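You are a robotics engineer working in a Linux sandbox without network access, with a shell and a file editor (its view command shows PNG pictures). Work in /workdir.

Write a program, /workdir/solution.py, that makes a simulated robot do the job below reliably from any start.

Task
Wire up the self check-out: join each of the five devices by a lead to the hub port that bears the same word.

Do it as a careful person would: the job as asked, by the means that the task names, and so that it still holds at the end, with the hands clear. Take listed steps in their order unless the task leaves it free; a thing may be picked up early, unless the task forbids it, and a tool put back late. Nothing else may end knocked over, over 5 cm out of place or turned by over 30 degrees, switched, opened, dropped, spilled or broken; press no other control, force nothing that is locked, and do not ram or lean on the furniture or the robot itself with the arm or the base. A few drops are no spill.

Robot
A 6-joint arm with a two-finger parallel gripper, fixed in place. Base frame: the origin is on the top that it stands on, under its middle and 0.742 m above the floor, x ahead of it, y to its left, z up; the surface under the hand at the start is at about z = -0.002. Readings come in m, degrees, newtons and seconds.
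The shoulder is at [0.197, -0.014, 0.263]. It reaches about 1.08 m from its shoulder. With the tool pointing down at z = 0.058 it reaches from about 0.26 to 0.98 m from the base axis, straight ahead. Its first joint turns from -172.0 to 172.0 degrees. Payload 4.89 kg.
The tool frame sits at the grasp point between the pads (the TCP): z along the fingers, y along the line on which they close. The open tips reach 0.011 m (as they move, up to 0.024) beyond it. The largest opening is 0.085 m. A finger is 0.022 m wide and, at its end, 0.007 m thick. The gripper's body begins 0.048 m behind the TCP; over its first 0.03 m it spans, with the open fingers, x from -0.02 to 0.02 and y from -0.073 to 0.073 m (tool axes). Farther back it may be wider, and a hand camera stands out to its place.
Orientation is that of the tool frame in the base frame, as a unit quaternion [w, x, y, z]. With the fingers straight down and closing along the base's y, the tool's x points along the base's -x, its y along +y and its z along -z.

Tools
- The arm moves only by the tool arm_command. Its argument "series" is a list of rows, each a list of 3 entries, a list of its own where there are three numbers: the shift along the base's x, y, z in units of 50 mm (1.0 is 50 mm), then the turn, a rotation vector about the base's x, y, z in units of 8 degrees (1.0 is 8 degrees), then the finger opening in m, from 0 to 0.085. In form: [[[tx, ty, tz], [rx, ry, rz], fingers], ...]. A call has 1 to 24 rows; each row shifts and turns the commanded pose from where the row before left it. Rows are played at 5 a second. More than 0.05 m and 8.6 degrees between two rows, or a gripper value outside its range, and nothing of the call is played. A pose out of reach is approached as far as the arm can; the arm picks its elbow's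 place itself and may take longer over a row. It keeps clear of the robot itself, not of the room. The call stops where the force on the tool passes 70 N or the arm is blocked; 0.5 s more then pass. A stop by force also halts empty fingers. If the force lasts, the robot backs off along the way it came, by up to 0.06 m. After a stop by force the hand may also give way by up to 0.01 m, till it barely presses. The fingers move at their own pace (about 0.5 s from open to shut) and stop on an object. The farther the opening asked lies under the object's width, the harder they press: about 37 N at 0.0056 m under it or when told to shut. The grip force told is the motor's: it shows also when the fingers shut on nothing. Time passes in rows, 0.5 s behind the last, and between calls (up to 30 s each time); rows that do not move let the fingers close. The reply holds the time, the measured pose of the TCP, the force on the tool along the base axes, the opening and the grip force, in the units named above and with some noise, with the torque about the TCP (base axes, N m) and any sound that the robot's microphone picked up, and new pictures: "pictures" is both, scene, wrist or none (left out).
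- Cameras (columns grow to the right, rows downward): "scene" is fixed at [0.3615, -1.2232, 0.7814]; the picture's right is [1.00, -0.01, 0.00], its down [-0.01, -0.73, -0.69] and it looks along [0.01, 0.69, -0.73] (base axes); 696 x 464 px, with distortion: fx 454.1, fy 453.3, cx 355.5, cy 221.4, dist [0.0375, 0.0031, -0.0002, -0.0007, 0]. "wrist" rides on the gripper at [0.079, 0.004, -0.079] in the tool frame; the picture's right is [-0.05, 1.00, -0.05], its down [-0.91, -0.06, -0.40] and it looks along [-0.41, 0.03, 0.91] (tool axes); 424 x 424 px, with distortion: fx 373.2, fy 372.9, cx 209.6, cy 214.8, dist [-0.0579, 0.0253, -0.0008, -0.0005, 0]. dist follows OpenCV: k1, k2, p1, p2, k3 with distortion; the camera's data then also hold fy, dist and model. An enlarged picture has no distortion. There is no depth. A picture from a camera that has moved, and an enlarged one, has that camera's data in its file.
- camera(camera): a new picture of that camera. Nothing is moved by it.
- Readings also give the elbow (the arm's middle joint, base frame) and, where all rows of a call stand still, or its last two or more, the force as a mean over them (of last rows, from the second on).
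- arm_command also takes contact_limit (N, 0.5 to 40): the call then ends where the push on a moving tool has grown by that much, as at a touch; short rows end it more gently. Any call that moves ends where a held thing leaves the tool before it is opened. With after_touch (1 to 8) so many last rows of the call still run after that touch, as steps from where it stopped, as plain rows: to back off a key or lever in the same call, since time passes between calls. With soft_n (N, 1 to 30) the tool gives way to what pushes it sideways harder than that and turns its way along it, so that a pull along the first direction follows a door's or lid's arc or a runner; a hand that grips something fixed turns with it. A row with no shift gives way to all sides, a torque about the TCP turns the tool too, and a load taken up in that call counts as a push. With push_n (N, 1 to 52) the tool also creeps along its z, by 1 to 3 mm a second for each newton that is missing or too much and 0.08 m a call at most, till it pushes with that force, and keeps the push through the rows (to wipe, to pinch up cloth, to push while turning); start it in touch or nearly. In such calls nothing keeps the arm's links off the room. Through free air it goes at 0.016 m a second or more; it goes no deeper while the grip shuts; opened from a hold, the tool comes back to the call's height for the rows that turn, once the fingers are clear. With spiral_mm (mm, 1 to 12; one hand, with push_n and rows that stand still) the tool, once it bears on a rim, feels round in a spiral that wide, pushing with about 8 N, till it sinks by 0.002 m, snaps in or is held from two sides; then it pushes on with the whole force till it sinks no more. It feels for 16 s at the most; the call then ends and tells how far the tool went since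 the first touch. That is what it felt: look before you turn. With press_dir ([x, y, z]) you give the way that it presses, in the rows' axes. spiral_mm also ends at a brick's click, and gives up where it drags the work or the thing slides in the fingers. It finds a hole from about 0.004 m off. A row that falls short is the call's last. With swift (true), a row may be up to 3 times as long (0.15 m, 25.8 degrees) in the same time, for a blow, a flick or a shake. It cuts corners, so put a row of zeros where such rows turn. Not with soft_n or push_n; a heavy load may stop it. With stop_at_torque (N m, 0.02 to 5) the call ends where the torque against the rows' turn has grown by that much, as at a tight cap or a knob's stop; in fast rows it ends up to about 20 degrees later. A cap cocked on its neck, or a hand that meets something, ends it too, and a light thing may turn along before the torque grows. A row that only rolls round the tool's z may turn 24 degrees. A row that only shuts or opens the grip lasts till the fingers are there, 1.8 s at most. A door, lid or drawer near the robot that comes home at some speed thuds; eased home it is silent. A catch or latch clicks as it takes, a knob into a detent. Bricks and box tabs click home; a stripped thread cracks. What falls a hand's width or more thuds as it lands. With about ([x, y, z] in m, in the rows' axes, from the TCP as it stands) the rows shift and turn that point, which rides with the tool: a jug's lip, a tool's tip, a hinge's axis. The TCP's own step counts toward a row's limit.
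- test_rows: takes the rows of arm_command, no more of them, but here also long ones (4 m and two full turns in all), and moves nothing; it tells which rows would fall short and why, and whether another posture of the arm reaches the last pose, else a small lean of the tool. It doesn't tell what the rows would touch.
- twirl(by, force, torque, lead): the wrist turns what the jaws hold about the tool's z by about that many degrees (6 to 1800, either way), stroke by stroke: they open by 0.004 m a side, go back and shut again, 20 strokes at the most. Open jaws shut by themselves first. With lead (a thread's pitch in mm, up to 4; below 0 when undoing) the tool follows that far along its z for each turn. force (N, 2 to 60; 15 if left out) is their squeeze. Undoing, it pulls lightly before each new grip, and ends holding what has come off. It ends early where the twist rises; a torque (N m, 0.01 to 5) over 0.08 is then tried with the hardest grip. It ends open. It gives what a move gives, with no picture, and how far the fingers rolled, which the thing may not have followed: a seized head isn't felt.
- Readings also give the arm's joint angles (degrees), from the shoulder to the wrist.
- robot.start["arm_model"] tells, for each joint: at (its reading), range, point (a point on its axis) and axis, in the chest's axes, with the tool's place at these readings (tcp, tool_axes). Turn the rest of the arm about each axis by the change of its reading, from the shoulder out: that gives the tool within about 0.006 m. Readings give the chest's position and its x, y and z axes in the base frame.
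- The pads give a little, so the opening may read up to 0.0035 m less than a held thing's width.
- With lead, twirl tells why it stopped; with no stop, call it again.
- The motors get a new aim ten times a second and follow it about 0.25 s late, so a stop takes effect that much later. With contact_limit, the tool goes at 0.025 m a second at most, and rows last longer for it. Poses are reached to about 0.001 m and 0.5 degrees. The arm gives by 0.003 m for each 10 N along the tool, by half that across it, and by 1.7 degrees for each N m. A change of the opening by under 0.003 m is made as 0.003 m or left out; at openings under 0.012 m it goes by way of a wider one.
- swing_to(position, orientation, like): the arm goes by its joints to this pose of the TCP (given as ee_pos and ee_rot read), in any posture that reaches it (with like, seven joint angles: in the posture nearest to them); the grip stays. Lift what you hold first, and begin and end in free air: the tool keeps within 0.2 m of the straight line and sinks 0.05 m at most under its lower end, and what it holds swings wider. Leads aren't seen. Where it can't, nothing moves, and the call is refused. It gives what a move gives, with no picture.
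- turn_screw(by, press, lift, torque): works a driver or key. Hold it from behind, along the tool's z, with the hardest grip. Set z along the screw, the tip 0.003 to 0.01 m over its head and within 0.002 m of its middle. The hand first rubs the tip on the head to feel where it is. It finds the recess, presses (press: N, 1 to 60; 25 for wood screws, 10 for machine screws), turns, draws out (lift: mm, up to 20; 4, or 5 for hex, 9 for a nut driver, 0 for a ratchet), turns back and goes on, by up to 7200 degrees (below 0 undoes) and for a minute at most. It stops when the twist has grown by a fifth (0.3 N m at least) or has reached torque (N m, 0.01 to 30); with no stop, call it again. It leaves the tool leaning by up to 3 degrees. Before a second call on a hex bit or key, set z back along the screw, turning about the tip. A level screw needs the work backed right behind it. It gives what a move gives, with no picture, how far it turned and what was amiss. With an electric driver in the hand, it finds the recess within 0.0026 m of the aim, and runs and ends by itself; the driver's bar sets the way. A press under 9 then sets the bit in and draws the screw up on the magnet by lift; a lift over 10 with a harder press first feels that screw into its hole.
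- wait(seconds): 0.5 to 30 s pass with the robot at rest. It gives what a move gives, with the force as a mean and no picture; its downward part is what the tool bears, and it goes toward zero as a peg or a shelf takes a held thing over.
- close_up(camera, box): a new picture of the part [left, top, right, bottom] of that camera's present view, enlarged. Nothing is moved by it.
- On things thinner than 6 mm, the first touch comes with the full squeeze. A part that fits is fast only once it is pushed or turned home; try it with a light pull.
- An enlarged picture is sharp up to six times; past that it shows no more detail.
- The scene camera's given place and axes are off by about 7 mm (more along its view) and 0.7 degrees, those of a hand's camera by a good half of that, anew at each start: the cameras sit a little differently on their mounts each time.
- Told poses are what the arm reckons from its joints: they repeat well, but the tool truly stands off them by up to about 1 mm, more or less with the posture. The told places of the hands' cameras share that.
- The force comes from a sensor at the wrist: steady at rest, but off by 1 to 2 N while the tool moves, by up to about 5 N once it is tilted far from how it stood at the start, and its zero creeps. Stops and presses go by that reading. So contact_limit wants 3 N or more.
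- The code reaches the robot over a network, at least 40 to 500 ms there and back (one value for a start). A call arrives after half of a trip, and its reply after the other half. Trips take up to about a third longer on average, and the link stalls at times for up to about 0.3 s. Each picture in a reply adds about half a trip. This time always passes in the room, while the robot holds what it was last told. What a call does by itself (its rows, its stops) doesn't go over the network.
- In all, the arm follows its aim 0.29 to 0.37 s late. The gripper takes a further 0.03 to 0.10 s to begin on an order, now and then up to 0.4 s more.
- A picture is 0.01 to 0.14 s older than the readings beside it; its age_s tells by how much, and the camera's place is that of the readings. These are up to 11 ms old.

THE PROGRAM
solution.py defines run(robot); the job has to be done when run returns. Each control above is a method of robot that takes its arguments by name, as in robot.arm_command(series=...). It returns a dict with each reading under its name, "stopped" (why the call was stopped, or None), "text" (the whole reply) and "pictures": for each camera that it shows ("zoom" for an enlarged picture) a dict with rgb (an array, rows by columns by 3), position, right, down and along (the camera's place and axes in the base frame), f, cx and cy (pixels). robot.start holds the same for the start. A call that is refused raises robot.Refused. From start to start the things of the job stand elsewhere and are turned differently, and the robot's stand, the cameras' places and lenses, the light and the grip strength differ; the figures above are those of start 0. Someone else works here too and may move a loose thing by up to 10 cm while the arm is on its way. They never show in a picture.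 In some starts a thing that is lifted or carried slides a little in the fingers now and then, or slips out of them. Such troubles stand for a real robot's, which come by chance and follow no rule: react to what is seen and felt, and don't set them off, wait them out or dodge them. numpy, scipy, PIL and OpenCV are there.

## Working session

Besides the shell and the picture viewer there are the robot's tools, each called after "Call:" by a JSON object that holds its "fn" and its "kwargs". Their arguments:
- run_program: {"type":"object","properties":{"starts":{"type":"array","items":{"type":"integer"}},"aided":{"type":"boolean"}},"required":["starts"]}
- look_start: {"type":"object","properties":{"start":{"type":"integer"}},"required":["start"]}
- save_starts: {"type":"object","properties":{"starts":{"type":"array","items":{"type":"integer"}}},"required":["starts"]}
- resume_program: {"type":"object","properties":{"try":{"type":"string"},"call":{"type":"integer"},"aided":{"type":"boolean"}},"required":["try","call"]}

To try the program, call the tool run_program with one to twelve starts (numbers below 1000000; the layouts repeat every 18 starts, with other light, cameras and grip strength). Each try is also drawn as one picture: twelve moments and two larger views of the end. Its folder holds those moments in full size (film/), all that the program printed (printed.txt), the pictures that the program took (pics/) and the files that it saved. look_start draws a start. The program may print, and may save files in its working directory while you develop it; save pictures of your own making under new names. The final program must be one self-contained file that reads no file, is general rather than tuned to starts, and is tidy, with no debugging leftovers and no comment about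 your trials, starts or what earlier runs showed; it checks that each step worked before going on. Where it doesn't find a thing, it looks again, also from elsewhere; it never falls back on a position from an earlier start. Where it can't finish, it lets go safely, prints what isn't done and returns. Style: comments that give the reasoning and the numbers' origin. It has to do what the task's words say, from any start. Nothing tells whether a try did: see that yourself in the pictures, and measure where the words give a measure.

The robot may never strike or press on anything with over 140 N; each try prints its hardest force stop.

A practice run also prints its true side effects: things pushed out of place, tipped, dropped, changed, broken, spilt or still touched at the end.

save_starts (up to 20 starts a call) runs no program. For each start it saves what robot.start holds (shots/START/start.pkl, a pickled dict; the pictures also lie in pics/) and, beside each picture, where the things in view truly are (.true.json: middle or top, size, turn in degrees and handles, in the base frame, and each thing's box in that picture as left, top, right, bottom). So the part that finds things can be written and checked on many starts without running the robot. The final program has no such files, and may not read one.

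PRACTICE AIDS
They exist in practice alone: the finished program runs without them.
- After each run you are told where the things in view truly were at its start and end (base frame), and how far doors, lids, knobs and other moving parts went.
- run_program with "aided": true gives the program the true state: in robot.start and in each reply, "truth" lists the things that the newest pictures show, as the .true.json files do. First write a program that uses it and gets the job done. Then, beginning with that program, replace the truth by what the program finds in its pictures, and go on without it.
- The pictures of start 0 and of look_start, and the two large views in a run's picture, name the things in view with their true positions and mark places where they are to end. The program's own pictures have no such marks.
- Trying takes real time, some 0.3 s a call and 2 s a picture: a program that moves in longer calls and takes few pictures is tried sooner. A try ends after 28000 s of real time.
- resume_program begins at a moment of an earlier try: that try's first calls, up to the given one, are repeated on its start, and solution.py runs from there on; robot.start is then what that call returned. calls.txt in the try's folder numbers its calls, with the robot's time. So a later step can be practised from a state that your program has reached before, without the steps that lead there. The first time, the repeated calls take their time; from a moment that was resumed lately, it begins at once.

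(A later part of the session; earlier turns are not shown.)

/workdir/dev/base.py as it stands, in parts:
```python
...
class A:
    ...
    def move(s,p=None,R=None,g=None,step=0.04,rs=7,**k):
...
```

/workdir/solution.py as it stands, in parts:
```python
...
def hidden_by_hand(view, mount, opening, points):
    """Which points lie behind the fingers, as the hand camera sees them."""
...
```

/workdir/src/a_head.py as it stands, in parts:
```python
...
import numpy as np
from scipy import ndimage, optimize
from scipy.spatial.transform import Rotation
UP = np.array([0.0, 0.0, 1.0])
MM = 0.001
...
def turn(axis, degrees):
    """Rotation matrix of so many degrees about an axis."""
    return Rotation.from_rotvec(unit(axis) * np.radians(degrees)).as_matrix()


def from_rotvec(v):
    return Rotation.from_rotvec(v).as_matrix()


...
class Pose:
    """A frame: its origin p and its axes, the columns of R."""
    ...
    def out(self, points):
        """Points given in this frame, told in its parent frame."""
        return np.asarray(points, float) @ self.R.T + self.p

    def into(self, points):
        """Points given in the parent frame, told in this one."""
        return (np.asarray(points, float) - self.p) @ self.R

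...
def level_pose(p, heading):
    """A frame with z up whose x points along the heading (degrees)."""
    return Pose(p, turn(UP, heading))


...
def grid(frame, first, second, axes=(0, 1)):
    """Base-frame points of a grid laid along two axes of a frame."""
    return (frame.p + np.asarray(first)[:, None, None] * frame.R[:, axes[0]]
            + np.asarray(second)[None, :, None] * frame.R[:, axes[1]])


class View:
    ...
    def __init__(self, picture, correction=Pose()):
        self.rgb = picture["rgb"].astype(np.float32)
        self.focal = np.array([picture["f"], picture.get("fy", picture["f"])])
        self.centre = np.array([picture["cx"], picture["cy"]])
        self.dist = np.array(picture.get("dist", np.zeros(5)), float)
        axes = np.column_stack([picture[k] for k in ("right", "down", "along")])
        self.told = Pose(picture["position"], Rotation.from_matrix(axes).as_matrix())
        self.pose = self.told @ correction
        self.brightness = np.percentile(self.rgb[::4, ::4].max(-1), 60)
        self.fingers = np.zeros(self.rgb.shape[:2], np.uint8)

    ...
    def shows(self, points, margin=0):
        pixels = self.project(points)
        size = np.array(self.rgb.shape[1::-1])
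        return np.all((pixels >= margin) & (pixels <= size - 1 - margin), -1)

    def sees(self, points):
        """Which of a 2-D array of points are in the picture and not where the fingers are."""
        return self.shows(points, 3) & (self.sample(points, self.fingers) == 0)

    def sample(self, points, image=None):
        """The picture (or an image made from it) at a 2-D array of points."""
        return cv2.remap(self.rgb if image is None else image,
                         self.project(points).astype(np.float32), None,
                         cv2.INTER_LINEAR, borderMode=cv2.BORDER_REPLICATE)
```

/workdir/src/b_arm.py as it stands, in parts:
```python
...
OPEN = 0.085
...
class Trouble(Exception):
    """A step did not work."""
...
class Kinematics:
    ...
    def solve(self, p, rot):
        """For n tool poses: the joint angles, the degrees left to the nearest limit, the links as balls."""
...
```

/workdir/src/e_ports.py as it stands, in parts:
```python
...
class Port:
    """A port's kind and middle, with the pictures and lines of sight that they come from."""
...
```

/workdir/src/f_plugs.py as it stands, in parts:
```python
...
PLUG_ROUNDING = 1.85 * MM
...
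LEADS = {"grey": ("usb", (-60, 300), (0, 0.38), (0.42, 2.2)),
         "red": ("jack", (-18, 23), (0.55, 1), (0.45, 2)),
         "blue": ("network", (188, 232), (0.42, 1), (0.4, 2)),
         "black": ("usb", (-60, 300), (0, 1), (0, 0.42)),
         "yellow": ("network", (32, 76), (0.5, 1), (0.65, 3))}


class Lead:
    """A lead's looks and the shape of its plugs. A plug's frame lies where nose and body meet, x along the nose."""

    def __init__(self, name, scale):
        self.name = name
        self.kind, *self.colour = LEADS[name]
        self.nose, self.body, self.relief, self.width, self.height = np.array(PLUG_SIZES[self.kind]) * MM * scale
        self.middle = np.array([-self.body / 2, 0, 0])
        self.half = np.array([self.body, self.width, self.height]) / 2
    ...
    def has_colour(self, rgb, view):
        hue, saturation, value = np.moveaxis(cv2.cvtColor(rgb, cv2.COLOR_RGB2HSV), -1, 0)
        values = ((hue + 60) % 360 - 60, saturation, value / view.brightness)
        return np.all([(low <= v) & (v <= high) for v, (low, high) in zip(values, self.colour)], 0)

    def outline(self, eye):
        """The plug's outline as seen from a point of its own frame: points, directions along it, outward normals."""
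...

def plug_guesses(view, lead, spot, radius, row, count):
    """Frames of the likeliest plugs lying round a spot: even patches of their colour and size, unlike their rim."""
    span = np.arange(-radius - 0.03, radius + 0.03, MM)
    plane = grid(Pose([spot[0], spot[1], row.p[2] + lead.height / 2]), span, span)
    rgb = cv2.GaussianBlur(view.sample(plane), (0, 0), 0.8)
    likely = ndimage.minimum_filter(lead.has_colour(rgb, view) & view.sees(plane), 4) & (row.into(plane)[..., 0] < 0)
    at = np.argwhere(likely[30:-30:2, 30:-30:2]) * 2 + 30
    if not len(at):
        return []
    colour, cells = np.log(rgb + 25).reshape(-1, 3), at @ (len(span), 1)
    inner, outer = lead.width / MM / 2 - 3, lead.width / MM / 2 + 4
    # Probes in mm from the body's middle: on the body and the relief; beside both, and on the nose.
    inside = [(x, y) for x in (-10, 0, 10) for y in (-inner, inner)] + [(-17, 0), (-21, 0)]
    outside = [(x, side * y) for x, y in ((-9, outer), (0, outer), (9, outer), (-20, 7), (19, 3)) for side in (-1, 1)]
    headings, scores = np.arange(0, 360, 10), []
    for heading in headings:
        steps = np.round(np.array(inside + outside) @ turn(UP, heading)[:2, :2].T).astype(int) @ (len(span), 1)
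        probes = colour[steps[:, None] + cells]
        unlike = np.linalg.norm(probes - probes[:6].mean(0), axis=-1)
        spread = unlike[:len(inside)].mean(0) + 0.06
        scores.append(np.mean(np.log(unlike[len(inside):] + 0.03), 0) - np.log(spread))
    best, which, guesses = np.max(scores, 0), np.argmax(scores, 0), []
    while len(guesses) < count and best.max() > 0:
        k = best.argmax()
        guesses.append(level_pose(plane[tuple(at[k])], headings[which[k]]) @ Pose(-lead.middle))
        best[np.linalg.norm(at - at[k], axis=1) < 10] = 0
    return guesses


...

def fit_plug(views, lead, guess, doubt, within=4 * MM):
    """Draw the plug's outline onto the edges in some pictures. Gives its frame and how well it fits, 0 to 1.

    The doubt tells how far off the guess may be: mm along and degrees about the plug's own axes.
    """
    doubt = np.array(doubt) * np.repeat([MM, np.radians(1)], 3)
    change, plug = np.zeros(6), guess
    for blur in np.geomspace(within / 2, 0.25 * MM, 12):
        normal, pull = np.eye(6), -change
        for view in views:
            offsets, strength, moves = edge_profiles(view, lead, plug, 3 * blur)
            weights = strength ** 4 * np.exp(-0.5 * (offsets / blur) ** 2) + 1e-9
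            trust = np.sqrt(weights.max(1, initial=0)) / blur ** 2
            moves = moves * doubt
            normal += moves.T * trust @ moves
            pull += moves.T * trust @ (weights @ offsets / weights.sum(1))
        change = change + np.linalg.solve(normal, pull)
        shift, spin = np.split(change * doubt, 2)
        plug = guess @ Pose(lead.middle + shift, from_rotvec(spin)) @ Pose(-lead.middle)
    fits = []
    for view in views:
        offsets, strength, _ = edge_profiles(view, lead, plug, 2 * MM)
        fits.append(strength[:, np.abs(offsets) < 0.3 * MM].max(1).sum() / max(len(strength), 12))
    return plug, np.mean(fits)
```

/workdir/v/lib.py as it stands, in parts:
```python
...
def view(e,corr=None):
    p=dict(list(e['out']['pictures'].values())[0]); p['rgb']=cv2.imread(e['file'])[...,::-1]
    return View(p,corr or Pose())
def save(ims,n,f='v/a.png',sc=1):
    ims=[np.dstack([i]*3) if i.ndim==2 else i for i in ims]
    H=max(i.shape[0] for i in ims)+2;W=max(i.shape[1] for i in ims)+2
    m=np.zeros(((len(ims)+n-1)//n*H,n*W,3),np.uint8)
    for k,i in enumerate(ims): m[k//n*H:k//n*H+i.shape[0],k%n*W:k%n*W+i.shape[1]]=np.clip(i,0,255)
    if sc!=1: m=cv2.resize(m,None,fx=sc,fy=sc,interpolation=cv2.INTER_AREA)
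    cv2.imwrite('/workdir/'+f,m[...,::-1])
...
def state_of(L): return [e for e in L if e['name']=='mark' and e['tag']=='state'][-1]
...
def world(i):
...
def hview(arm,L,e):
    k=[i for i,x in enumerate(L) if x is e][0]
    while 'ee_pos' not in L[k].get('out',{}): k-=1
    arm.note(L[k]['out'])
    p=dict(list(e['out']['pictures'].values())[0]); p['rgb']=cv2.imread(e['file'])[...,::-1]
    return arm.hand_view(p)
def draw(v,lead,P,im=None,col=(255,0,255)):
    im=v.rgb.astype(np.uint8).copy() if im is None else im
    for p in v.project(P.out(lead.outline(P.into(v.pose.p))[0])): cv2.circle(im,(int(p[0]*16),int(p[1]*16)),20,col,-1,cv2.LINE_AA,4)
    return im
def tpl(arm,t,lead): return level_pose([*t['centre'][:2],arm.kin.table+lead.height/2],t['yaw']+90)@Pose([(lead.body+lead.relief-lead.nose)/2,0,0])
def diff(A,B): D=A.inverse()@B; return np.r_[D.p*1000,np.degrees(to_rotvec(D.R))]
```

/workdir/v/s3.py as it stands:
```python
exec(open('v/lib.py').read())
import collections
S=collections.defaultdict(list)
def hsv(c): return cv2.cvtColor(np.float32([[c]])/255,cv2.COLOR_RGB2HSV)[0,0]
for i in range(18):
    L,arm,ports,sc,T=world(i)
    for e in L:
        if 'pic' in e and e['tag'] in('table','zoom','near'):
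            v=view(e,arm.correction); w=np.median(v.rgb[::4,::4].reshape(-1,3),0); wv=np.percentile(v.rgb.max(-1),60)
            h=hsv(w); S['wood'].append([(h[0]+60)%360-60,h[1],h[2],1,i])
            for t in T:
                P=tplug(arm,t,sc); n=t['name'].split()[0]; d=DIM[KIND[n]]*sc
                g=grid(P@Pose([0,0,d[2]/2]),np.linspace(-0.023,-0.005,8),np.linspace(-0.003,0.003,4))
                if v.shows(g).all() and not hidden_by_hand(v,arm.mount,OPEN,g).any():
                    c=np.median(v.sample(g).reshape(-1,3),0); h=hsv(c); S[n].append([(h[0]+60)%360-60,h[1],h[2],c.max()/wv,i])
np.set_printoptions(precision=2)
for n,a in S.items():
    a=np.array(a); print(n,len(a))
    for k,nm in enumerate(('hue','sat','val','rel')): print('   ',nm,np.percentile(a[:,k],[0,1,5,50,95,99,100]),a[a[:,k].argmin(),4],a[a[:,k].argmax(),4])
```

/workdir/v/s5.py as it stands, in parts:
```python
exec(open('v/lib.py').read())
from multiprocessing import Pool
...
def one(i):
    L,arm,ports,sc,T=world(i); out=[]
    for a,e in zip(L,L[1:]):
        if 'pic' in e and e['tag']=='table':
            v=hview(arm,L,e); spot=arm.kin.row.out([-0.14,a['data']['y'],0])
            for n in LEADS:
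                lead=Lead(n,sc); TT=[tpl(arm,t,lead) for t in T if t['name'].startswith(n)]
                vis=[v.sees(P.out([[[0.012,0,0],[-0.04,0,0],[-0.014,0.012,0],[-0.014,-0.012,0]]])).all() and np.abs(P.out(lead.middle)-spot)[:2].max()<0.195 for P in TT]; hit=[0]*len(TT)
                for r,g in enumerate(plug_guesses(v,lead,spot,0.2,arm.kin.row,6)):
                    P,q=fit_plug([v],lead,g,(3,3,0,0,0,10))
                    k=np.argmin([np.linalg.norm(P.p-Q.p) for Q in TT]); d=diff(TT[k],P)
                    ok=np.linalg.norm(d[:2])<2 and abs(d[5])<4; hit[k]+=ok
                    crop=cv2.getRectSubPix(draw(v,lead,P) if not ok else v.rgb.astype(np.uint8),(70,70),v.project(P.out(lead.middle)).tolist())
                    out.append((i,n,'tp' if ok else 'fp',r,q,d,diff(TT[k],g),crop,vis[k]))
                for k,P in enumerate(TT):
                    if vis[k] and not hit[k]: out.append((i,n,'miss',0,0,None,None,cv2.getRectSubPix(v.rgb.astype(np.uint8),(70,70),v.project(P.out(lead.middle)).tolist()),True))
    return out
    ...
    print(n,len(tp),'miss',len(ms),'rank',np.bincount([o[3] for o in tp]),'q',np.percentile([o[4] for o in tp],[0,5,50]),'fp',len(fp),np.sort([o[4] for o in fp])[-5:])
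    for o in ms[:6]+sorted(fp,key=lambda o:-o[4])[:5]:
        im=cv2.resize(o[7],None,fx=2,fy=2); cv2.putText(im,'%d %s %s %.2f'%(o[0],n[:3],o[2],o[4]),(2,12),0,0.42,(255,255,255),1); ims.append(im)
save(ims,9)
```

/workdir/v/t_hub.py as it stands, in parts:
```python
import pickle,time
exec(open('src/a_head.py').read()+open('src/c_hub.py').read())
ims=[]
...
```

View /workdir/v/a.png

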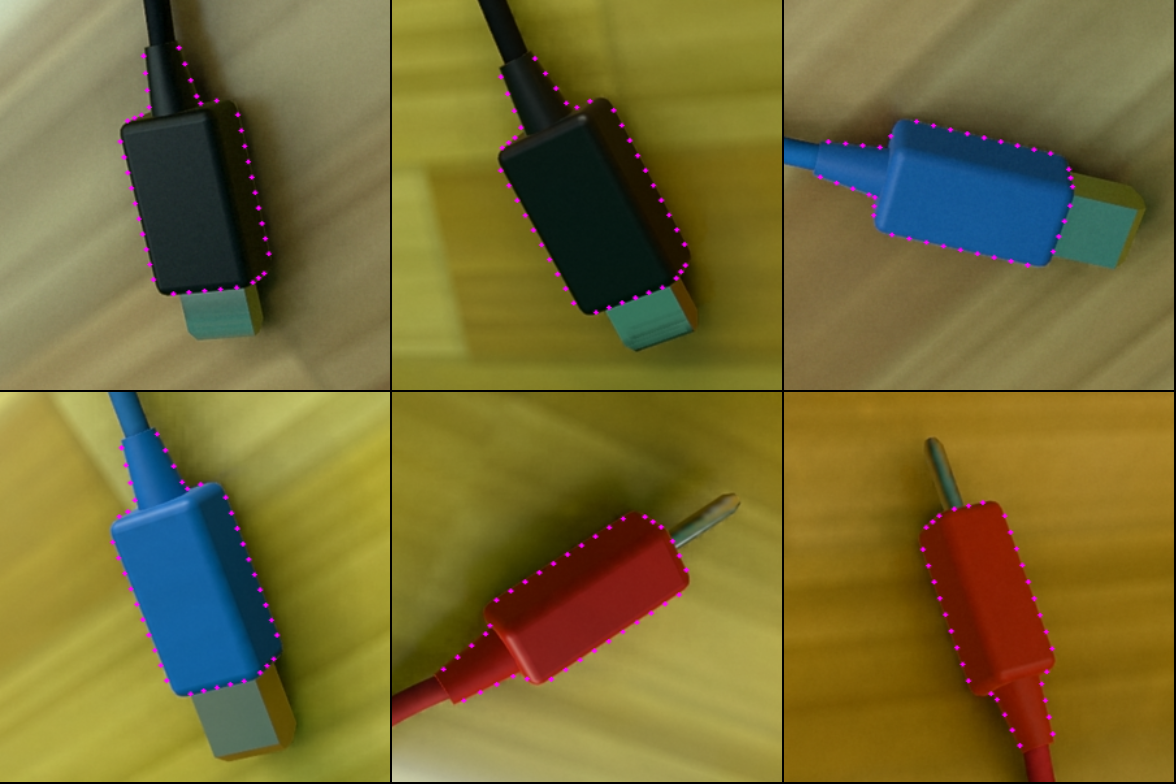

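```bash
cd /workdir && python3 - <<'E'
s=open('v/s5.py').read()
s=s.replace("        if 'pic' in e and e['tag']=='table':","        if e['name']=='mark' and e['tag']=='table': yy=e['data']['y']\n        if 'pic' in e and e['tag']=='table':").replace("a['data']['y']","yy")
open('v/s5.py','w').write(s)
E
export OMP_NUM_THREADS=1 OPENBLAS_NUM_THREADS=1; time python3 v/s5.py
```

```text
grey 54 miss 7 rank [35 19] q [0.66 0.7  0.84] fp 480 [0.81 0.81 0.82 0.83 0.83]
red 58 miss 3 rank [35 22  1] q [0.7  0.77 0.85] fp 230 [0.75 0.76 0.78 0.85 0.85]
blue 65 miss 0 rank [47 16  2] q [0.84 0.85 0.88] fp 184 [0.76 0.79 0.8  0.81 0.9 ]
black 62 miss 3 rank [49 11  2] q [0.73 0.77 0.84] fp 321 [0.69 0.73 0.74 0.79 0.89]
yellow 43 miss 6 rank [34  5  2  2] q [0.7  0.78 0.84] fp 483 [0.7  0.73 0.76 0.78 0.82]
real	0m55.688s
user	1m38.839s
sys	0m9.830s
```

View /workdir/v/a.png

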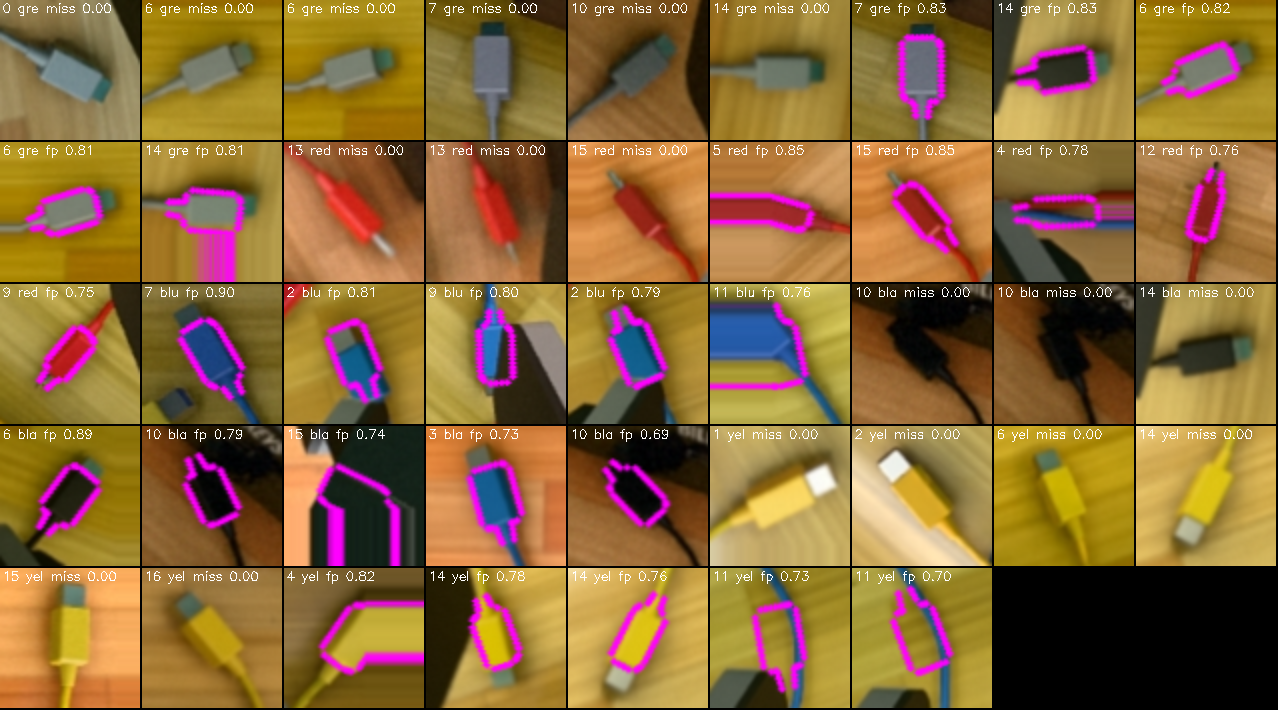

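```bash
cd /workdir && python3 - <<'E'
p='src/f_plugs.py'; s=open(p).read()
s=s[:s.index('def plug_guesses')]+'''def shades(rgb):
    """Colours on a scale where light and shade count for less than hue."""
    colour = np.log(rgb + 25)
    return colour - 0.4 * colour.mean(-1, keepdims=True)


def plug_guesses(view, lead, spot, radius, row, count):
    """Frames of the likeliest plugs lying round a spot: even patches of their colour and size, unlike their rim."""
    span = np.arange(-radius - 0.03, radius + 0.03, MM)
    plane = grid(Pose([spot[0], spot[1], row.p[2] + lead.height / 2]), span, span)
    rgb = cv2.GaussianBlur(view.sample(plane), (0, 0), 0.8)
    likely = ndimage.minimum_filter(lead.has_colour(rgb, view), 4) & ndimage.minimum_filter(view.sees(plane), 15)
    at = np.argwhere((likely & (row.into(plane)[..., 0] < 0))[30:-30:2, 30:-30:2]) * 2 + 30
    if not len(at):
        return []
    colour, cells = shades(rgb).reshape(-1, 3), at @ (len(span), 1)
    inner, outer = lead.width / MM / 2 - 3.5, lead.width / MM / 2 + 4.5
    # Probes in mm from the body's middle: on the body and the relief; beside both, and on the nose.
    inside = [(x, y) for x in (-10, 0, 10) for y in (-inner, inner)] + [(-18, 0), (-22, 0)]
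    outside = [(x, side * y) for x, y in ((-9, outer), (0, outer), (9, outer), (-21, 7), (20, 3)) for side in (-1, 1)]
    headings, scores = np.arange(0, 360, 10), []
    for heading in headings:
        steps = np.round(np.array(inside + outside) @ turn(UP, heading)[:2, :2].T).astype(int) @ (len(span), 1)
        probes = colour[steps[:, None] + cells]
        flanks = probes[0:6:2].mean(0), probes[1:6:2].mean(0)       # one of them may be a side in the shade
        unlike = np.min([np.linalg.norm(probes - flank, axis=-1) for flank in flanks], 0)
        spread = unlike[:len(inside)].mean(0) + 0.1
        scores.append(np.mean(np.log(unlike[len(inside):] + 0.02), 0) - np.log(spread))
    best, which, guesses = np.max(scores, 0), np.argmax(scores, 0), []
    while len(guesses) < count and best.max() > -0.3:
        k = best.argmax()
        guesses.append(level_pose(plane[tuple(at[k])], headings[which[k]]) @ Pose(-lead.middle))
        best[np.linalg.norm(at - at[k], axis=1) < 14] = -np.inf
    return guesses


def edge_profiles(view, lead, plug, within):
    """How much like the plug's edge the picture is at offsets from each bit of the outline, and how the bits move.

    That edge is a sharp step, from a colour that is common just inside the outline to one common outside it.
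    """
    points, along, normals = lead.outline(plug.into(view.pose.p))
    seen = view.sees(plug.out(points)[None])[0]
    points, along, normals = points[seen], along[seen], normals[seen]
    pixel = np.linalg.norm(plug.p - view.pose.p) / view.focal[0]
    reach = int(2 * within / pixel) + 5
    offsets = np.arange(-reach, reach + 1) * pixel / 2
    strength = np.zeros((0, len(offsets) - 6))
    if seen.any():
        across = points[:, None] + np.append(offsets, np.array([-3, -1.5, 1.5, 4]) * MM)[:, None] * normals[:, None]
        colour = shades(np.mean([view.sample(plug.out(across + k * MM * along[:, None]))
                                 for k in np.linspace(-1, 1, 5)], 0))
        colour, inner, outer = np.split(colour, (-4, -2), 1)
        like_inner, like_outer = (((spatial.distance.cdist(colour.reshape(-1, 3), common.reshape(-1, 3), "sqeuclidean")
                                    + 0.05 ** 2) ** -2).sum(1).reshape(colour.shape[:2]) for common in (inner, outer))
        inward = like_inner / (like_inner + like_outer)
        step = np.linalg.norm(colour[:, 5:-1] - colour[:, 1:-5], axis=-1)
        sharp = step / (step + 0.05)        # 0.05: about the step that grain and noise make
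        strength = sharp * np.sqrt(np.maximum(inward[:, :-6] - inward[:, 6:], 0))
    return offsets[3:-3], strength, np.hstack([normals, np.cross(points - lead.middle, normals)])


'''+s[s.index('def fit_plug'):]
s=s.replace("np.geomspace(within / 2, 0.25 * MM, 12)","np.geomspace(0.75 * within, 0.25 * MM, 9)")
s+='''

def fit_lying(view, lead, guess):
    """Fit a plug that lies flat on the table, whichever way round it points."""
    reverse = guess @ level_pose(2 * lead.middle, 180)
    return max((fit_plug([view], lead, way, (3, 3, 0, 0, 0, 15)) for way in (guess, reverse)), key=lambda fit: fit[1])
'''
open(p,'w').write(s)
p='src/a_head.py'; s=open(p).read()
s=s.replace("import ndimage, optimize","import ndimage, optimize, spatial"); open(p,'w').write(s)
s=open('v/s5.py').read()
s=s.replace("fit_plug([v],lead,g,(3,3,0,0,0,10))","fit_lying(v,lead,g)")
open('v/s5.py','w').write(s)
E
export OMP_NUM_THREADS=1 OPENBLAS_NUM_THREADS=1; time python3 v/s5.py
```

```text
grey 50 miss 11 rank [31 19] q [0.81 0.86 0.9 ] fp 478 [0.88 0.89 0.91 0.91 0.92]
red 61 miss 0 rank [38 23] q [0.86 0.87 0.9 ] fp 186 [0.76 0.77 0.78 0.8  0.85]
blue 61 miss 3 rank [46 15] q [0.91 0.92 0.93] fp 100 [0.75 0.93 0.93 0.94 0.94]
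black 60 miss 5 rank [49 11] q [0.87 0.9  0.93] fp 280 [0.75 0.75 0.81 0.83 0.93]
yellow 46 miss 3 rank [43  2  1] q [0.81 0.84 0.88] fp 477 [0.68 0.69 0.75 0.78 0.84]
real	1m27.310s
user	2m38.700s
sys	0m10.895s
```

View /workdir/v/a.png

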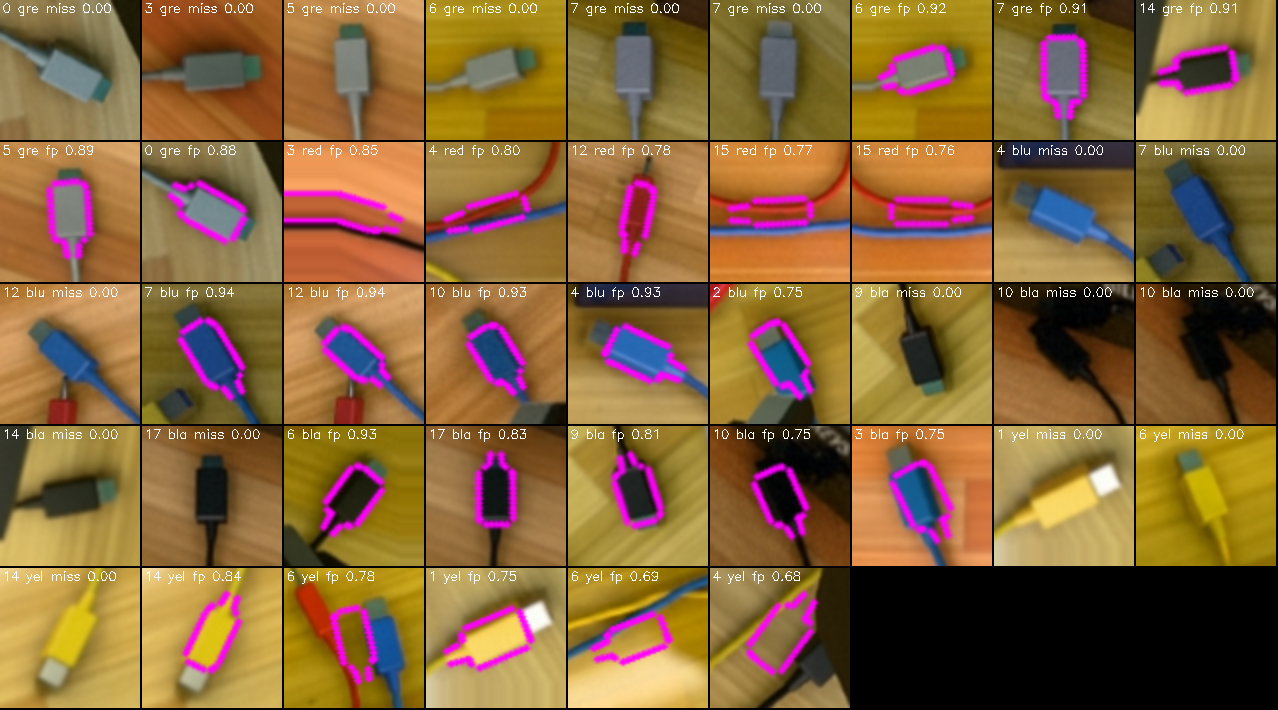

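```bash
cd /workdir && python3 - <<'E'
p='src/f_plugs.py'; s=open(p).read()
s=s[:s.index('def fit_plug')]+'''def moved_plug(lead, plug, change):
    """The plug shifted along, and turned (radians) about, its own axes through its middle."""
    return plug @ Pose(lead.middle + change[:3], from_rotvec(change[3:])) @ Pose(-lead.middle)


def fit_quality(view, lead, plug):
    """How well the outline shows, 0 to 1. Front, back, sides and relief count alike, the worst of them most."""
    offsets, strength, _, points = edge_profiles(view, lead, plug, 0.4 * MM)
    part = np.digitize(points[:, 0], (-lead.body - 0.5 * MM, -lead.body + PLUG_ROUNDING, -PLUG_ROUNDING))
    fits = [strength[part == k].max(1).mean() for k in np.unique(part)]
    return (np.mean(fits) + min(fits)) / 2 if len(points) >= 10 and len(fits) >= 2 else 0.0


def fit_plug(views, lead, guess, doubt, within=3 * MM):
    """Draw the plug's outline onto the edges in some pictures. Gives its frame and how well it fits.

    The doubt tells how far off the guess may be: mm along and degrees about the plug's own axes.
    """
    doubt = np.array(doubt) * np.repeat([MM, np.radians(1)], 3)
    change, plug = np.zeros(6), guess
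    for blur in np.geomspace(within / 2, 0.25 * MM, 7):
        normal, pull = np.eye(6), -change
        for view in views:
            offsets, strength, moves, _ = edge_profiles(view, lead, plug, 3 * blur)
            weights = strength ** 4 * np.exp(-0.5 * (offsets / blur) ** 2) + 1e-9
            trust = weights.max(1, initial=0) / blur ** 2
            moves = moves * doubt
            normal += moves.T * trust @ moves
            pull += moves.T * trust @ (weights @ offsets / weights.sum(1))
        change = change + np.linalg.solve(normal, pull)
        plug = moved_plug(lead, guess, change * doubt)
    return plug, np.mean([fit_quality(view, lead, plug) for view in views])


def search_plug(view, lead, guess, doubt):
    """Fit a plug that may be farther off: first try a lattice of frames, out to twice the doubt."""
    changes = np.array(list(itertools.product(*[np.linspace(-2 * d, 2 * d, 17) if d >= 1 else [0] for d in doubt])))
    changes *= np.repeat([MM, np.radians(1)], 3)
    offsets, strength, moves, _ = edge_profiles(view, lead, guess, 9 * MM)
    fit = sum((np.interp(changes @ move, offsets, profile, 0, 0) for move, profile in zip(moves, strength)),
              np.zeros(len(changes)))
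    return fit_plug([view], lead, moved_plug(lead, guess, changes[fit.argmax()]), doubt, 2 * MM)


def fit_lying(view, lead, guess):
    """Fit a plug that lies flat on the table, whichever way round it points."""
    reverse = guess @ level_pose(2 * lead.middle, 180)
    return max((search_plug(view, lead, way, (4, 2, 0, 0, 0, 8)) for way in (guess, reverse)), key=lambda fit: fit[1])
'''
s=s.replace("np.cross(points - lead.middle, normals)])\n","np.cross(points - lead.middle, normals)]), points\n")
s=s.replace("sharp = step / (step + 0.05) ","sharp = step / (ndimage.maximum_filter1d(step, 7, axis=1) + 0.05)")
s=s.replace('''        hue, saturation, value = np.moveaxis(cv2.cvtColor(rgb, cv2.COLOR_RGB2HSV), -1, 0)
        values = ((hue + 60) % 360 - 60, saturation, value / view.brightness)
        return np.all([(low <= v) & (v <= high) for v, (low, high) in zip(values, self.colour)], 0)
''','''        wood = view.rgb[in_ranges(view.rgb, WOOD, 255) & (view.fingers == 0)].max(-1)
        # The camera's own exposure brings a table to about 150; that and the wood itself are trusted alike.
        return in_ranges(rgb, self.colour, np.sqrt(150 * np.percentile(np.append(wood, 150), 70)))
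''')
s=s.replace('''class Lead:''','''def in_ranges(rgb, ranges, bright):
    hue, saturation, value = np.moveaxis(cv2.cvtColor(rgb, cv2.COLOR_RGB2HSV), -1, 0)
    values = ((hue + 60) % 360 - 60, saturation, value / bright)
    return np.all([(low <= v) & (v <= high) for v, (low, high) in zip(values, ranges)], 0)


class Lead:''').replace('''(0.65, 3))}
''','''(0.65, 3))}
WOOD = ((15, 75), (0.25, 1), (0.15, 1))
''')
open(p,'w').write(s)
p='src/a_head.py'; s=open(p).read()
s=s.replace("        self.brightness = np.percentile(self.rgb[::4, ::4].max(-1), 60)\n",""); open(p,'w').write(s)
s=open('v/s3.py').read()
s=s.replace("v=view(e,arm.correction)","v=hview(arm,L,e)").replace("wv=np.percentile(v.rgb.max(-1),60)","wv=np.sqrt(150*np.percentile(v.rgb[in_ranges(v.rgb, WOOD, 255) & (v.fingers == 0)].max(-1),70))").replace("v.shows(g).all() and not hidden_by_hand(v,arm.mount,OPEN,g).any()","v.sees(g).all()").replace("enumerate(('hue','sat','val','rel'))","[(3,'rel')]")
open('v/s3.py','w').write(s)
s=open('v/s5.py').read()
s=s.replace("    for o in ms[:6]","    print('    ',np.median([o[5] for o in tp],0),np.std([o[5] for o in tp],0))\n    for o in ms[:6]").replace("[:5]:","[:4]:")
open('v/s5.py','w').write(s)
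E
export OMP_NUM_THREADS=1 OPENBLAS_NUM_THREADS=1; python3 v/s3.py; time python3 v/s5.py
```

```text
wood 656
    rel [1. 1. 1. 1. 1. 1. 1.] 0.0 0.0
yellow 170
    rel [0.84 0.85 0.92 1.15 1.51 1.54 1.61] 10.0 1.0
blue 191
    rel [0.61 0.62 0.69 0.89 1.11 1.16 1.19] 10.0 0.0
red 192
    rel [0.61 0.66 0.72 0.91 1.18 1.26 1.32] 10.0 8.0
grey 186
    rel [0.47 0.52 0.6  0.74 0.94 1.02 1.05] 10.0 9.0
black 189
    rel [0.03 0.04 0.07 0.13 0.25 0.3  0.35] 10.0 11.0
grey 53 miss 8 rank [34 19] q [0.7  0.78 0.88] fp 474 [0.82 0.84 0.86 0.87 0.9 ]
     [-0.23 -0.13  0.    0.    0.    0.06] [0.75 0.7  0.   0.   0.   0.49]
red 61 miss 2 rank [36 23  2] q [0.81 0.83 0.88] fp 186 [0.78 0.78 0.85 0.86 0.87]
     [ 0.17  0.19  0.    0.    0.   -0.03] [0.72 0.64 0.   0.   0.   0.51]
blue 63 miss 1 rank [47 16] q [0.9  0.91 0.93] fp 96 [0.57 0.57 0.6  0.62 0.93]
     [0.39 0.27 0.   0.   0.   0.01] [0.54 0.78 0.   0.   0.   0.6 ]
black 61 miss 4 rank [49 12] q [0.65 0.85 0.92] fp 268 [0.61 0.72 0.72 0.73 0.91]
     [-0.05  0.06  0.    0.    0.    0.18] [0.69 0.75 0.   0.   0.   0.79]
yellow 47 miss 2 rank [44  2  1] q [0.8  0.82 0.87] fp 476 [0.62 0.62 0.64 0.64 0.82]
     [ 0.06  0.01  0.    0.    0.   -0.03] [0.62 0.75 0.   0.   0.   0.68]
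real	1m29.186s
user	2m42.048s
sys	0m10.265s
```

View /workdir/v/a.png

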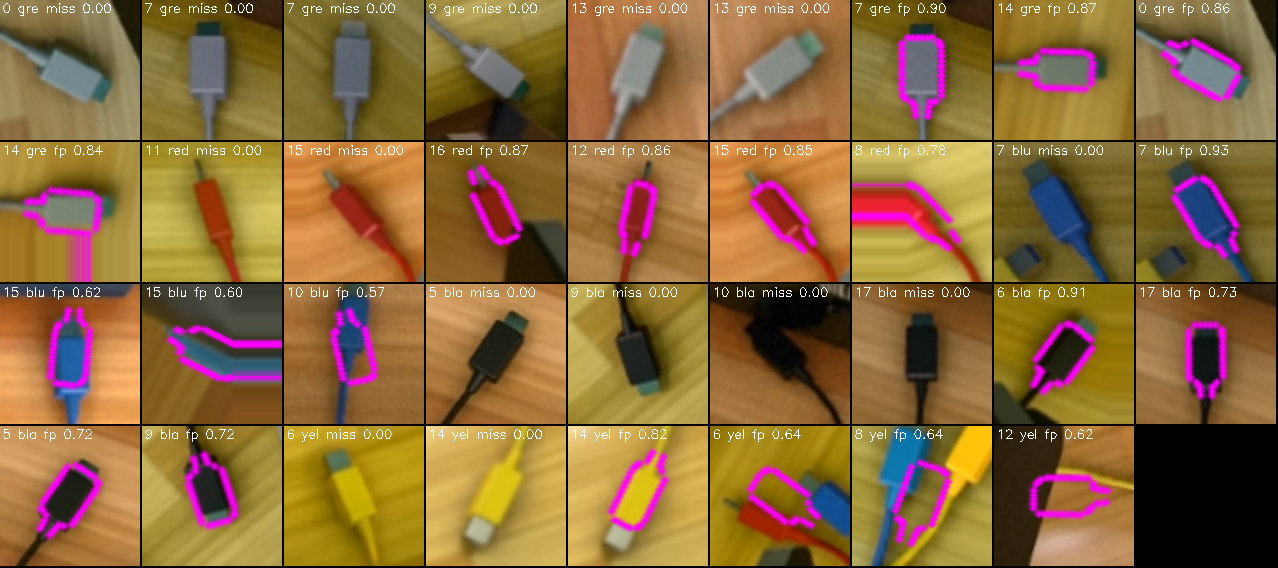

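```bash
cd /workdir && python3 - <<'E'
p='src/f_plugs.py'; s=open(p).read()
a=s.index('def fit_quality'); b=s.index('def fit_plug')
s=s[:a]+'''def rating(lead, points, strengths):
    """How well an outline shows, 0 to 1. Relief, back, sides and front count alike, the worst of them most."""
    part = np.digitize(points[:, 0], (-lead.body - 0.5 * MM, -lead.body + PLUG_ROUNDING, -PLUG_ROUNDING))
    fits = [strengths[part == k].mean(0) for k in np.unique(part)]
    return (np.mean(fits, 0) + np.min(fits, 0)) / 2 if len(fits) >= 2 else np.zeros(strengths.shape[1:])


def fit_quality(view, lead, plug):
    _, strength, _, points = edge_profiles(view, lead, plug, 0.4 * MM)
    return rating(lead, points, strength.max(1))


'''+s[b:]
s=s.replace('''    fit = sum((np.interp(changes @ move, offsets, profile, 0, 0) for move, profile in zip(moves, strength)),
              np.zeros(len(changes)))
    return fit_plug([view], lead, moved_plug(lead, guess, changes[fit.argmax()]), doubt, 2 * MM)''','''    strengths = [np.interp(changes @ move, offsets, profile, 0, 0) for move, profile in zip(moves, strength)]
    best = rating(lead, points, np.reshape(strengths, (-1, len(changes)))).argmax()
    return fit_plug([view], lead, moved_plug(lead, guess, changes[best]), doubt, 2 * MM)''').replace("offsets, strength, moves, _ = edge_profiles(view, lead, guess, 9 * MM)","offsets, strength, moves, points = edge_profiles(view, lead, guess, 9 * MM)")
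s=s.replace('''    reverse = guess @ level_pose(2 * lead.middle, 180)
    return max((search_plug(view, lead, way, (4, 2, 0, 0, 0, 8)) for way in (guess, reverse)), key=lambda fit: fit[1])''','''    doubt = (4, 2, 0, 0, 0, 8)
    first = search_plug(view, lead, guess, doubt)
    # A nose that mirrors the plug's own colour draws the outline forward, so one try starts from farther back.
    others = (Pose([-5 * MM, 0, 0]), level_pose(2 * lead.middle, 180), level_pose(2 * lead.middle + [6 * MM, 0, 0], 180))
    return max([first] + [search_plug(view, lead, first[0] @ other, doubt) for other in others], key=lambda fit: fit[1])''')
open(p,'w').write(s)
E
cat > v/s6.py <<'E'
exec(open('v/lib.py').read())
from multiprocessing import Pool
cv2.setNumThreads(1)
def one(i):
    L,arm,ports,sc,T=world(i); out=[]; rng=np.random.default_rng(i)
    for a,e in zip(L,L[1:]):
        if 'pic' in e and a['name']=='mark' and a['tag'] in ('zoom','near'):
            v=hview(arm,L,e); t=a['data']['t']; n=t['name'].split()[0]; lead=Lead(n,sc); T0=tpl(arm,t,lead)
            g=moved_plug(lead,T0,rng.uniform(-1,1,6)*[0.006,0.003,0,0,0,0.15]+[0,0,0,0,0,np.pi*rng.integers(2)])
            P,q=fit_lying(v,lead,g); d=diff(T0,P)
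            out.append((i,n,np.linalg.norm(d[:2])<2 and abs(d[5])<3,q,d,cv2.resize(draw(v,lead,P)[50:-50,50:-50],(210,210),interpolation=cv2.INTER_AREA)))
    return out
with Pool(2) as p: O=sum(p.map(one,range(18)),[])
np.set_printoptions(precision=2); ims=[]
for n in LEADS:
    tp=[o for o in O if o[1]==n and o[2]]; ms=[o for o in O if o[1]==n and not o[2]]
    print(n,len(tp),'miss',len(ms),'q',np.percentile([o[3] for o in tp],[0,5,50]),np.median([o[4] for o in tp],0),np.std([o[4] for o in tp],0))
    for o in ms[:4]+sorted(tp,key=lambda o:o[3])[:1]:
        im=o[5]; cv2.putText(im,'%d %s %s %.2f'%(o[0],n[:3],o[2],o[3]),(2,12),0,0.42,(255,255,255),1); ims.append(im)
save(ims,6)
E
export OMP_NUM_THREADS=1 OPENBLAS_NUM_THREADS=1; time python3 v/s6.py
```

```text
grey 111 miss 1 q [0.5  0.62 0.76] [ 0.17 -0.11  0.    0.    0.   -0.08] [0.56 0.52 0.   0.   0.   0.42]
red 113 miss 6 q [0.67 0.72 0.81] [ 0.02 -0.06  0.    0.    0.    0.  ] [0.62 0.57 0.   0.   0.   0.4 ]
blue 111 miss 3 q [0.66 0.76 0.86] [0.13 0.05 0.   0.   0.   0.05] [0.48 0.62 0.   0.   0.   0.37]
black 106 miss 7 q [0.51 0.56 0.73] [0.16 0.   0.   0.   0.   0.15] [0.54 0.58 0.   0.   0.   0.54]
yellow 106 miss 2 q [0.61 0.67 0.81] [0.07 0.15 0.   0.   0.   0.07] [0.55 0.59 0.   0.   0.   0.37]
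real	0m50.080s
user	1m37.479s
sys	0m0.704s
```

View /workdir/v/a.png

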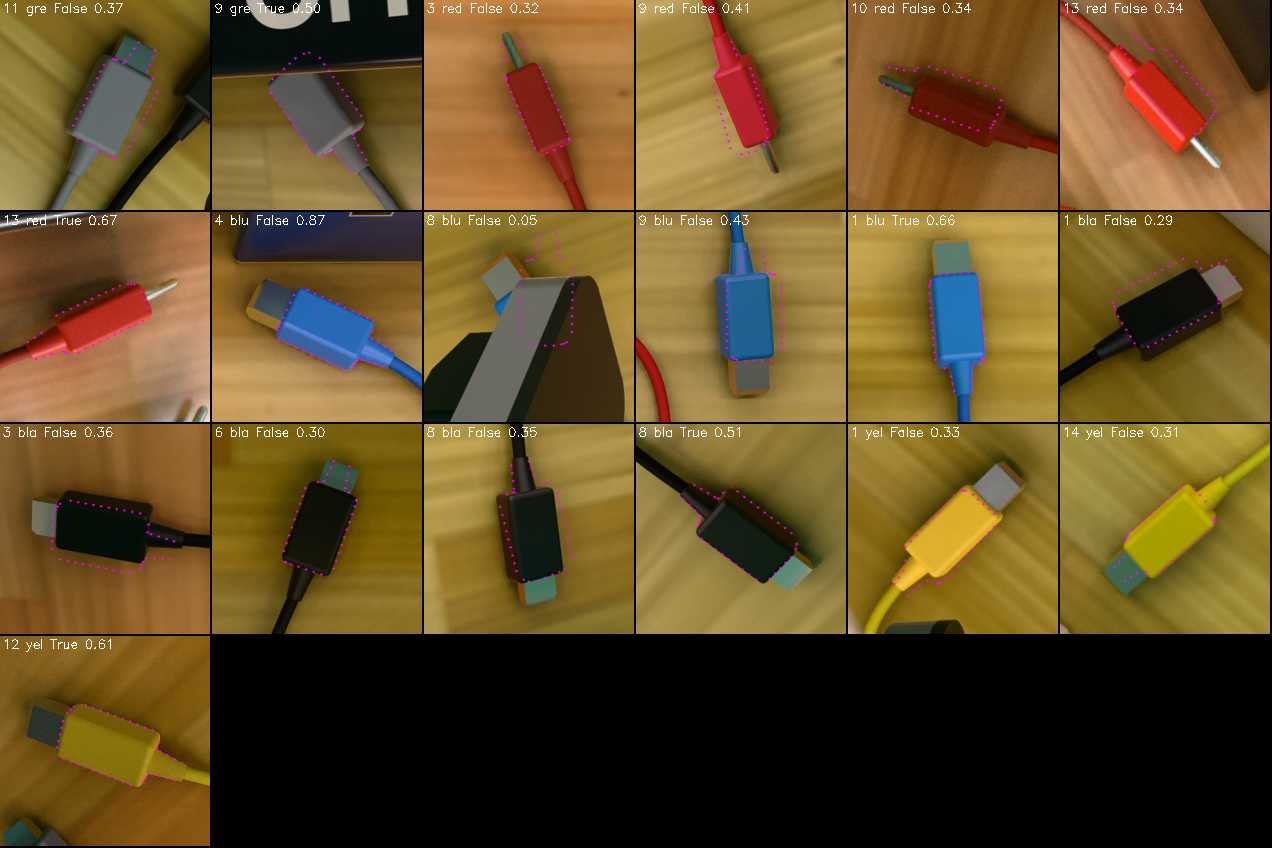

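```bash
cd /workdir && python3 - <<'E'
p='src/f_plugs.py'; s=open(p).read()
s=s.replace('''    strengths = [np.interp(''','''    mesh = 0.5 * MM / (offsets[1] - offsets[0])         # edges are made as broad as the lattice's mesh
    strength = ndimage.gaussian_filter1d(ndimage.maximum_filter1d(strength, 2 * int(mesh) + 1), mesh / 2)
    strengths = [np.interp(''')
open(p,'w').write(s)
E
cat >> src/e_ports.py <<'E'


# ---------------------------------------------------------------- reading the words

def word_pictures(port, row):
    """The word over a port, seen square on, from its last few pictures. It stands 19 mm over the port's middle."""
    cell = 0.2 * MM
    plane = grid(Pose(port.p, row.R), np.arange(0.009, 0.028, cell), np.arange(-0.023, 0.023, cell), (2, 1))
    shades = [np.log(view.sample(plane).mean(-1) + 15) for view in port.views[-3:]]
    return [cv2.GaussianBlur(shade, (0, 0), 1.5) - cv2.GaussianBlur(shade, (0, 0), 8) for shade in shades]


def same_word(first, second, row):
    """How alike the words over two ports look, 0 to 1, be they light on dark or dark on light."""
    return max(np.abs(cv2.matchTemplate(a, cv2.resize(b[12:-12, 15:-15], None, fx=size, fy=size),
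                                        cv2.TM_CCOEFF_NORMED)).max()
               for a in word_pictures(first, row) for b in word_pictures(second, row) for size in (0.95, 1, 1.05))


def pair_ports(ports, row):
    """Pairs of a hub port and the device's port that has the same kind and word."""
    by_distance = sorted(ports, key=lambda port: abs(row.into(port.p)[1]))
    on_hub, on_devices = by_distance[:5], by_distance[5:]
    alike = np.array([[same_word(a, b, row) if a.kind == b.kind else 0 for b in on_devices] for a in on_hub])
    chosen = optimize.linear_sum_assignment(alike, maximize=True)
    if alike[chosen].min() == 0:
        raise Trouble("the hub's ports and the devices' do not pair up")
    return [(on_hub[a], on_devices[b]) for a, b in zip(*chosen)]
E
cat > v/s7.py <<'E'
exec(open('v/lib.py').read())
np.set_printoptions(precision=2); ims=[]
for i in range(18):
    L,arm,ports,sc,T=world(i); sight=state_of(L)['data']['sight']; row=arm.kin.row; PP=[]
    Z=[e for e in L if 'pic' in e and e['tag']=='survey']; ZV=[view(e,arm.correction) for e in Z]
    for (k,P),s in zip(ports,sight):
        p=Port(k,P.p); PP.append(p)
        for eye,pt in s:
            c=[v for v in ZV if np.linalg.norm(v.pose.p-eye)<1e-9]
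            p.views.append(c[-1])
    f=lambda a,b: same_word(PP[a],PP[b],row)
    print(i,np.array([f(2,1),f(3,0),f(4,9),f(5,8),f(6,7)]),np.array([f(2,0),f(3,1),f(4,8),f(5,9)]),[(PP.index(a),PP.index(b)) for a,b in pair_ports(PP,row)],[len(s) for s in sight])
E
export OMP_NUM_THREADS=1 OPENBLAS_NUM_THREADS=1; python3 v/s6.py; python3 v/s7.py
```

```text
grey 112 miss 0 q [0.5  0.62 0.76] [ 0.17 -0.11  0.    0.    0.   -0.07] [0.56 0.52 0.   0.   0.   0.42]
red 117 miss 2 q [0.67 0.72 0.81] [ 0.04 -0.05  0.    0.    0.   -0.02] [0.63 0.57 0.   0.   0.   0.39]
blue 112 miss 2 q [0.66 0.76 0.86] [0.13 0.06 0.   0.   0.   0.04] [0.48 0.63 0.   0.   0.   0.37]
black 110 miss 3 q [0.51 0.56 0.73] [ 0.14 -0.01  0.    0.    0.    0.15] [0.54 0.57 0.   0.   0.   0.48]
yellow 106 miss 2 q [0.54 0.67 0.81] [0.07 0.15 0.   0.   0.   0.07] [0.55 0.59 0.   0.   0.   0.39]
0 [0.99 0.97 0.97 0.99 0.98] [0.53 0.55 0.25 0.24] [(4, 9), (5, 8), (3, 0), (6, 7), (2, 1)] [3, 3, 3, 4, 4, 4, 4, 4, 4, 4]
1 [0.99 0.95 0.94 0.99 0.95] [0.51 0.55 0.25 0.24] [(4, 9), (3, 0), (5, 8), (2, 1), (6, 7)] [3, 3, 3, 4, 4, 4, 3, 4, 4, 4]
2 [0.99 0.96 0.95 0.99 0.97] [0.5  0.57 0.27 0.24] [(4, 9), (3, 0), (5, 8), (2, 1), (6, 7)] [3, 4, 3, 4, 3, 4, 4, 4, 4, 4]
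3 [0.99 0.96 0.96 1.   0.97] [0.51 0.55 0.26 0.25] [(4, 9), (3, 0), (5, 8), (2, 1), (6, 7)] [3, 3, 3, 4, 4, 4, 4, 4, 4, 4]
4 [1.   0.96 0.96 0.99 1.  ] [0.51 0.54 0.25 0.24] [(4, 9), (3, 0), (5, 8), (2, 1), (6, 7)] [3, 3, 3, 4, 3, 4, 4, 4, 4, 4]
5 [1.   0.98 0.98 0.99 0.98] [0.52 0.54 0.25 0.23] [(4, 9), (3, 0), (5, 8), (2, 1), (6, 7)] [3, 3, 3, 4, 3, 4, 4, 4, 4, 4]
6 [1.   0.96 0.97 1.   0.98] [0.52 1.   0.25 0.24] [(4, 9), (5, 8), (3, 0), (6, 7), (2, 1)] [3, 4, 3, 4, 4, 4, 4, 4, 4, 4]
7 [1.   0.97 0.98 1.   0.99] [0.52 0.57 0.29 0.25] [(4, 9), (5, 8), (3, 0), (6, 7), (2, 1)] [4, 3, 3, 4, 4, 4, 4, 4, 4, 4]
8 [0.99 0.95 0.95 0.99 0.96] [0.53 0.53 0.24 0.23] [(4, 9), (3, 0), (5, 8), (2, 1), (6, 7)] [3, 3, 3, 4, 4, 4, 3, 4, 4, 4]
9 [0.99 0.97 0.98 1.   0.98] [0.52 0.54 0.25 0.25] [(4, 9), (3, 0), (5, 8), (2, 1), (6, 7)] [4, 5, 3, 4, 4, 4, 4, 4, 4, 4]
10 [0.99 0.96 0.95 0.99 0.97] [0.51 0.54 0.25 0.25] [(4, 9), (3, 0), (5, 8), (2, 1), (6, 7)] [3, 3, 3, 4, 4, 4, 4, 4, 4, 4]
11 [1.   0.98 0.97 1.   0.97] [0.51 0.54 0.26 0.24] [(4, 9), (5, 8), (3, 0), (6, 7), (2, 1)] [3, 3, 3, 4, 3, 4, 4, 4, 4, 4]
12 [0.99 0.98 0.98 0.99 0.99] [0.52 0.54 0.26 0.23] [(4, 9), (3, 0), (5, 8), (2, 1), (6, 7)] [4, 4, 3, 4, 4, 4, 4, 4, 4, 4]
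13 [0.99 0.89 0.89 0.99 0.92] [0.49 0.56 0.24 0.25] [(4, 9), (5, 8), (3, 0), (6, 7), (2, 1)] [3, 3, 3, 4, 3, 4, 4, 4, 3, 4]
14 [0.99 0.94 0.92 1.   0.94] [0.52 0.55 0.24 0.24] [(4, 9), (5, 8), (3, 0), (6, 7), (2, 1)] [4, 3, 3, 4, 4, 4, 4, 4, 4, 4]
15 [0.99 0.94 0.95 1.   0.95] [0.5  0.55 0.26 0.24] [(4, 9), (3, 0), (5, 8), (2, 1), (6, 7)] [4, 3, 3, 4, 3, 4, 3, 4, 4, 5]
16 [0.99 0.94 0.95 1.   0.96] [0.51 0.56 0.26 0.3 ] [(4, 9), (5, 8), (3, 0), (6, 7), (2, 1)] [4, 3, 3, 4, 4, 4, 4, 4, 4, 3]
17 [0.99 0.95 0.95 0.99 0.96] [0.51 0.54 0.25 0.24] [(4, 9), (3, 0), (5, 8), (2, 1), (6, 7)] [3, 4, 4, 4, 4, 4, 4, 4, 4, 4]
```

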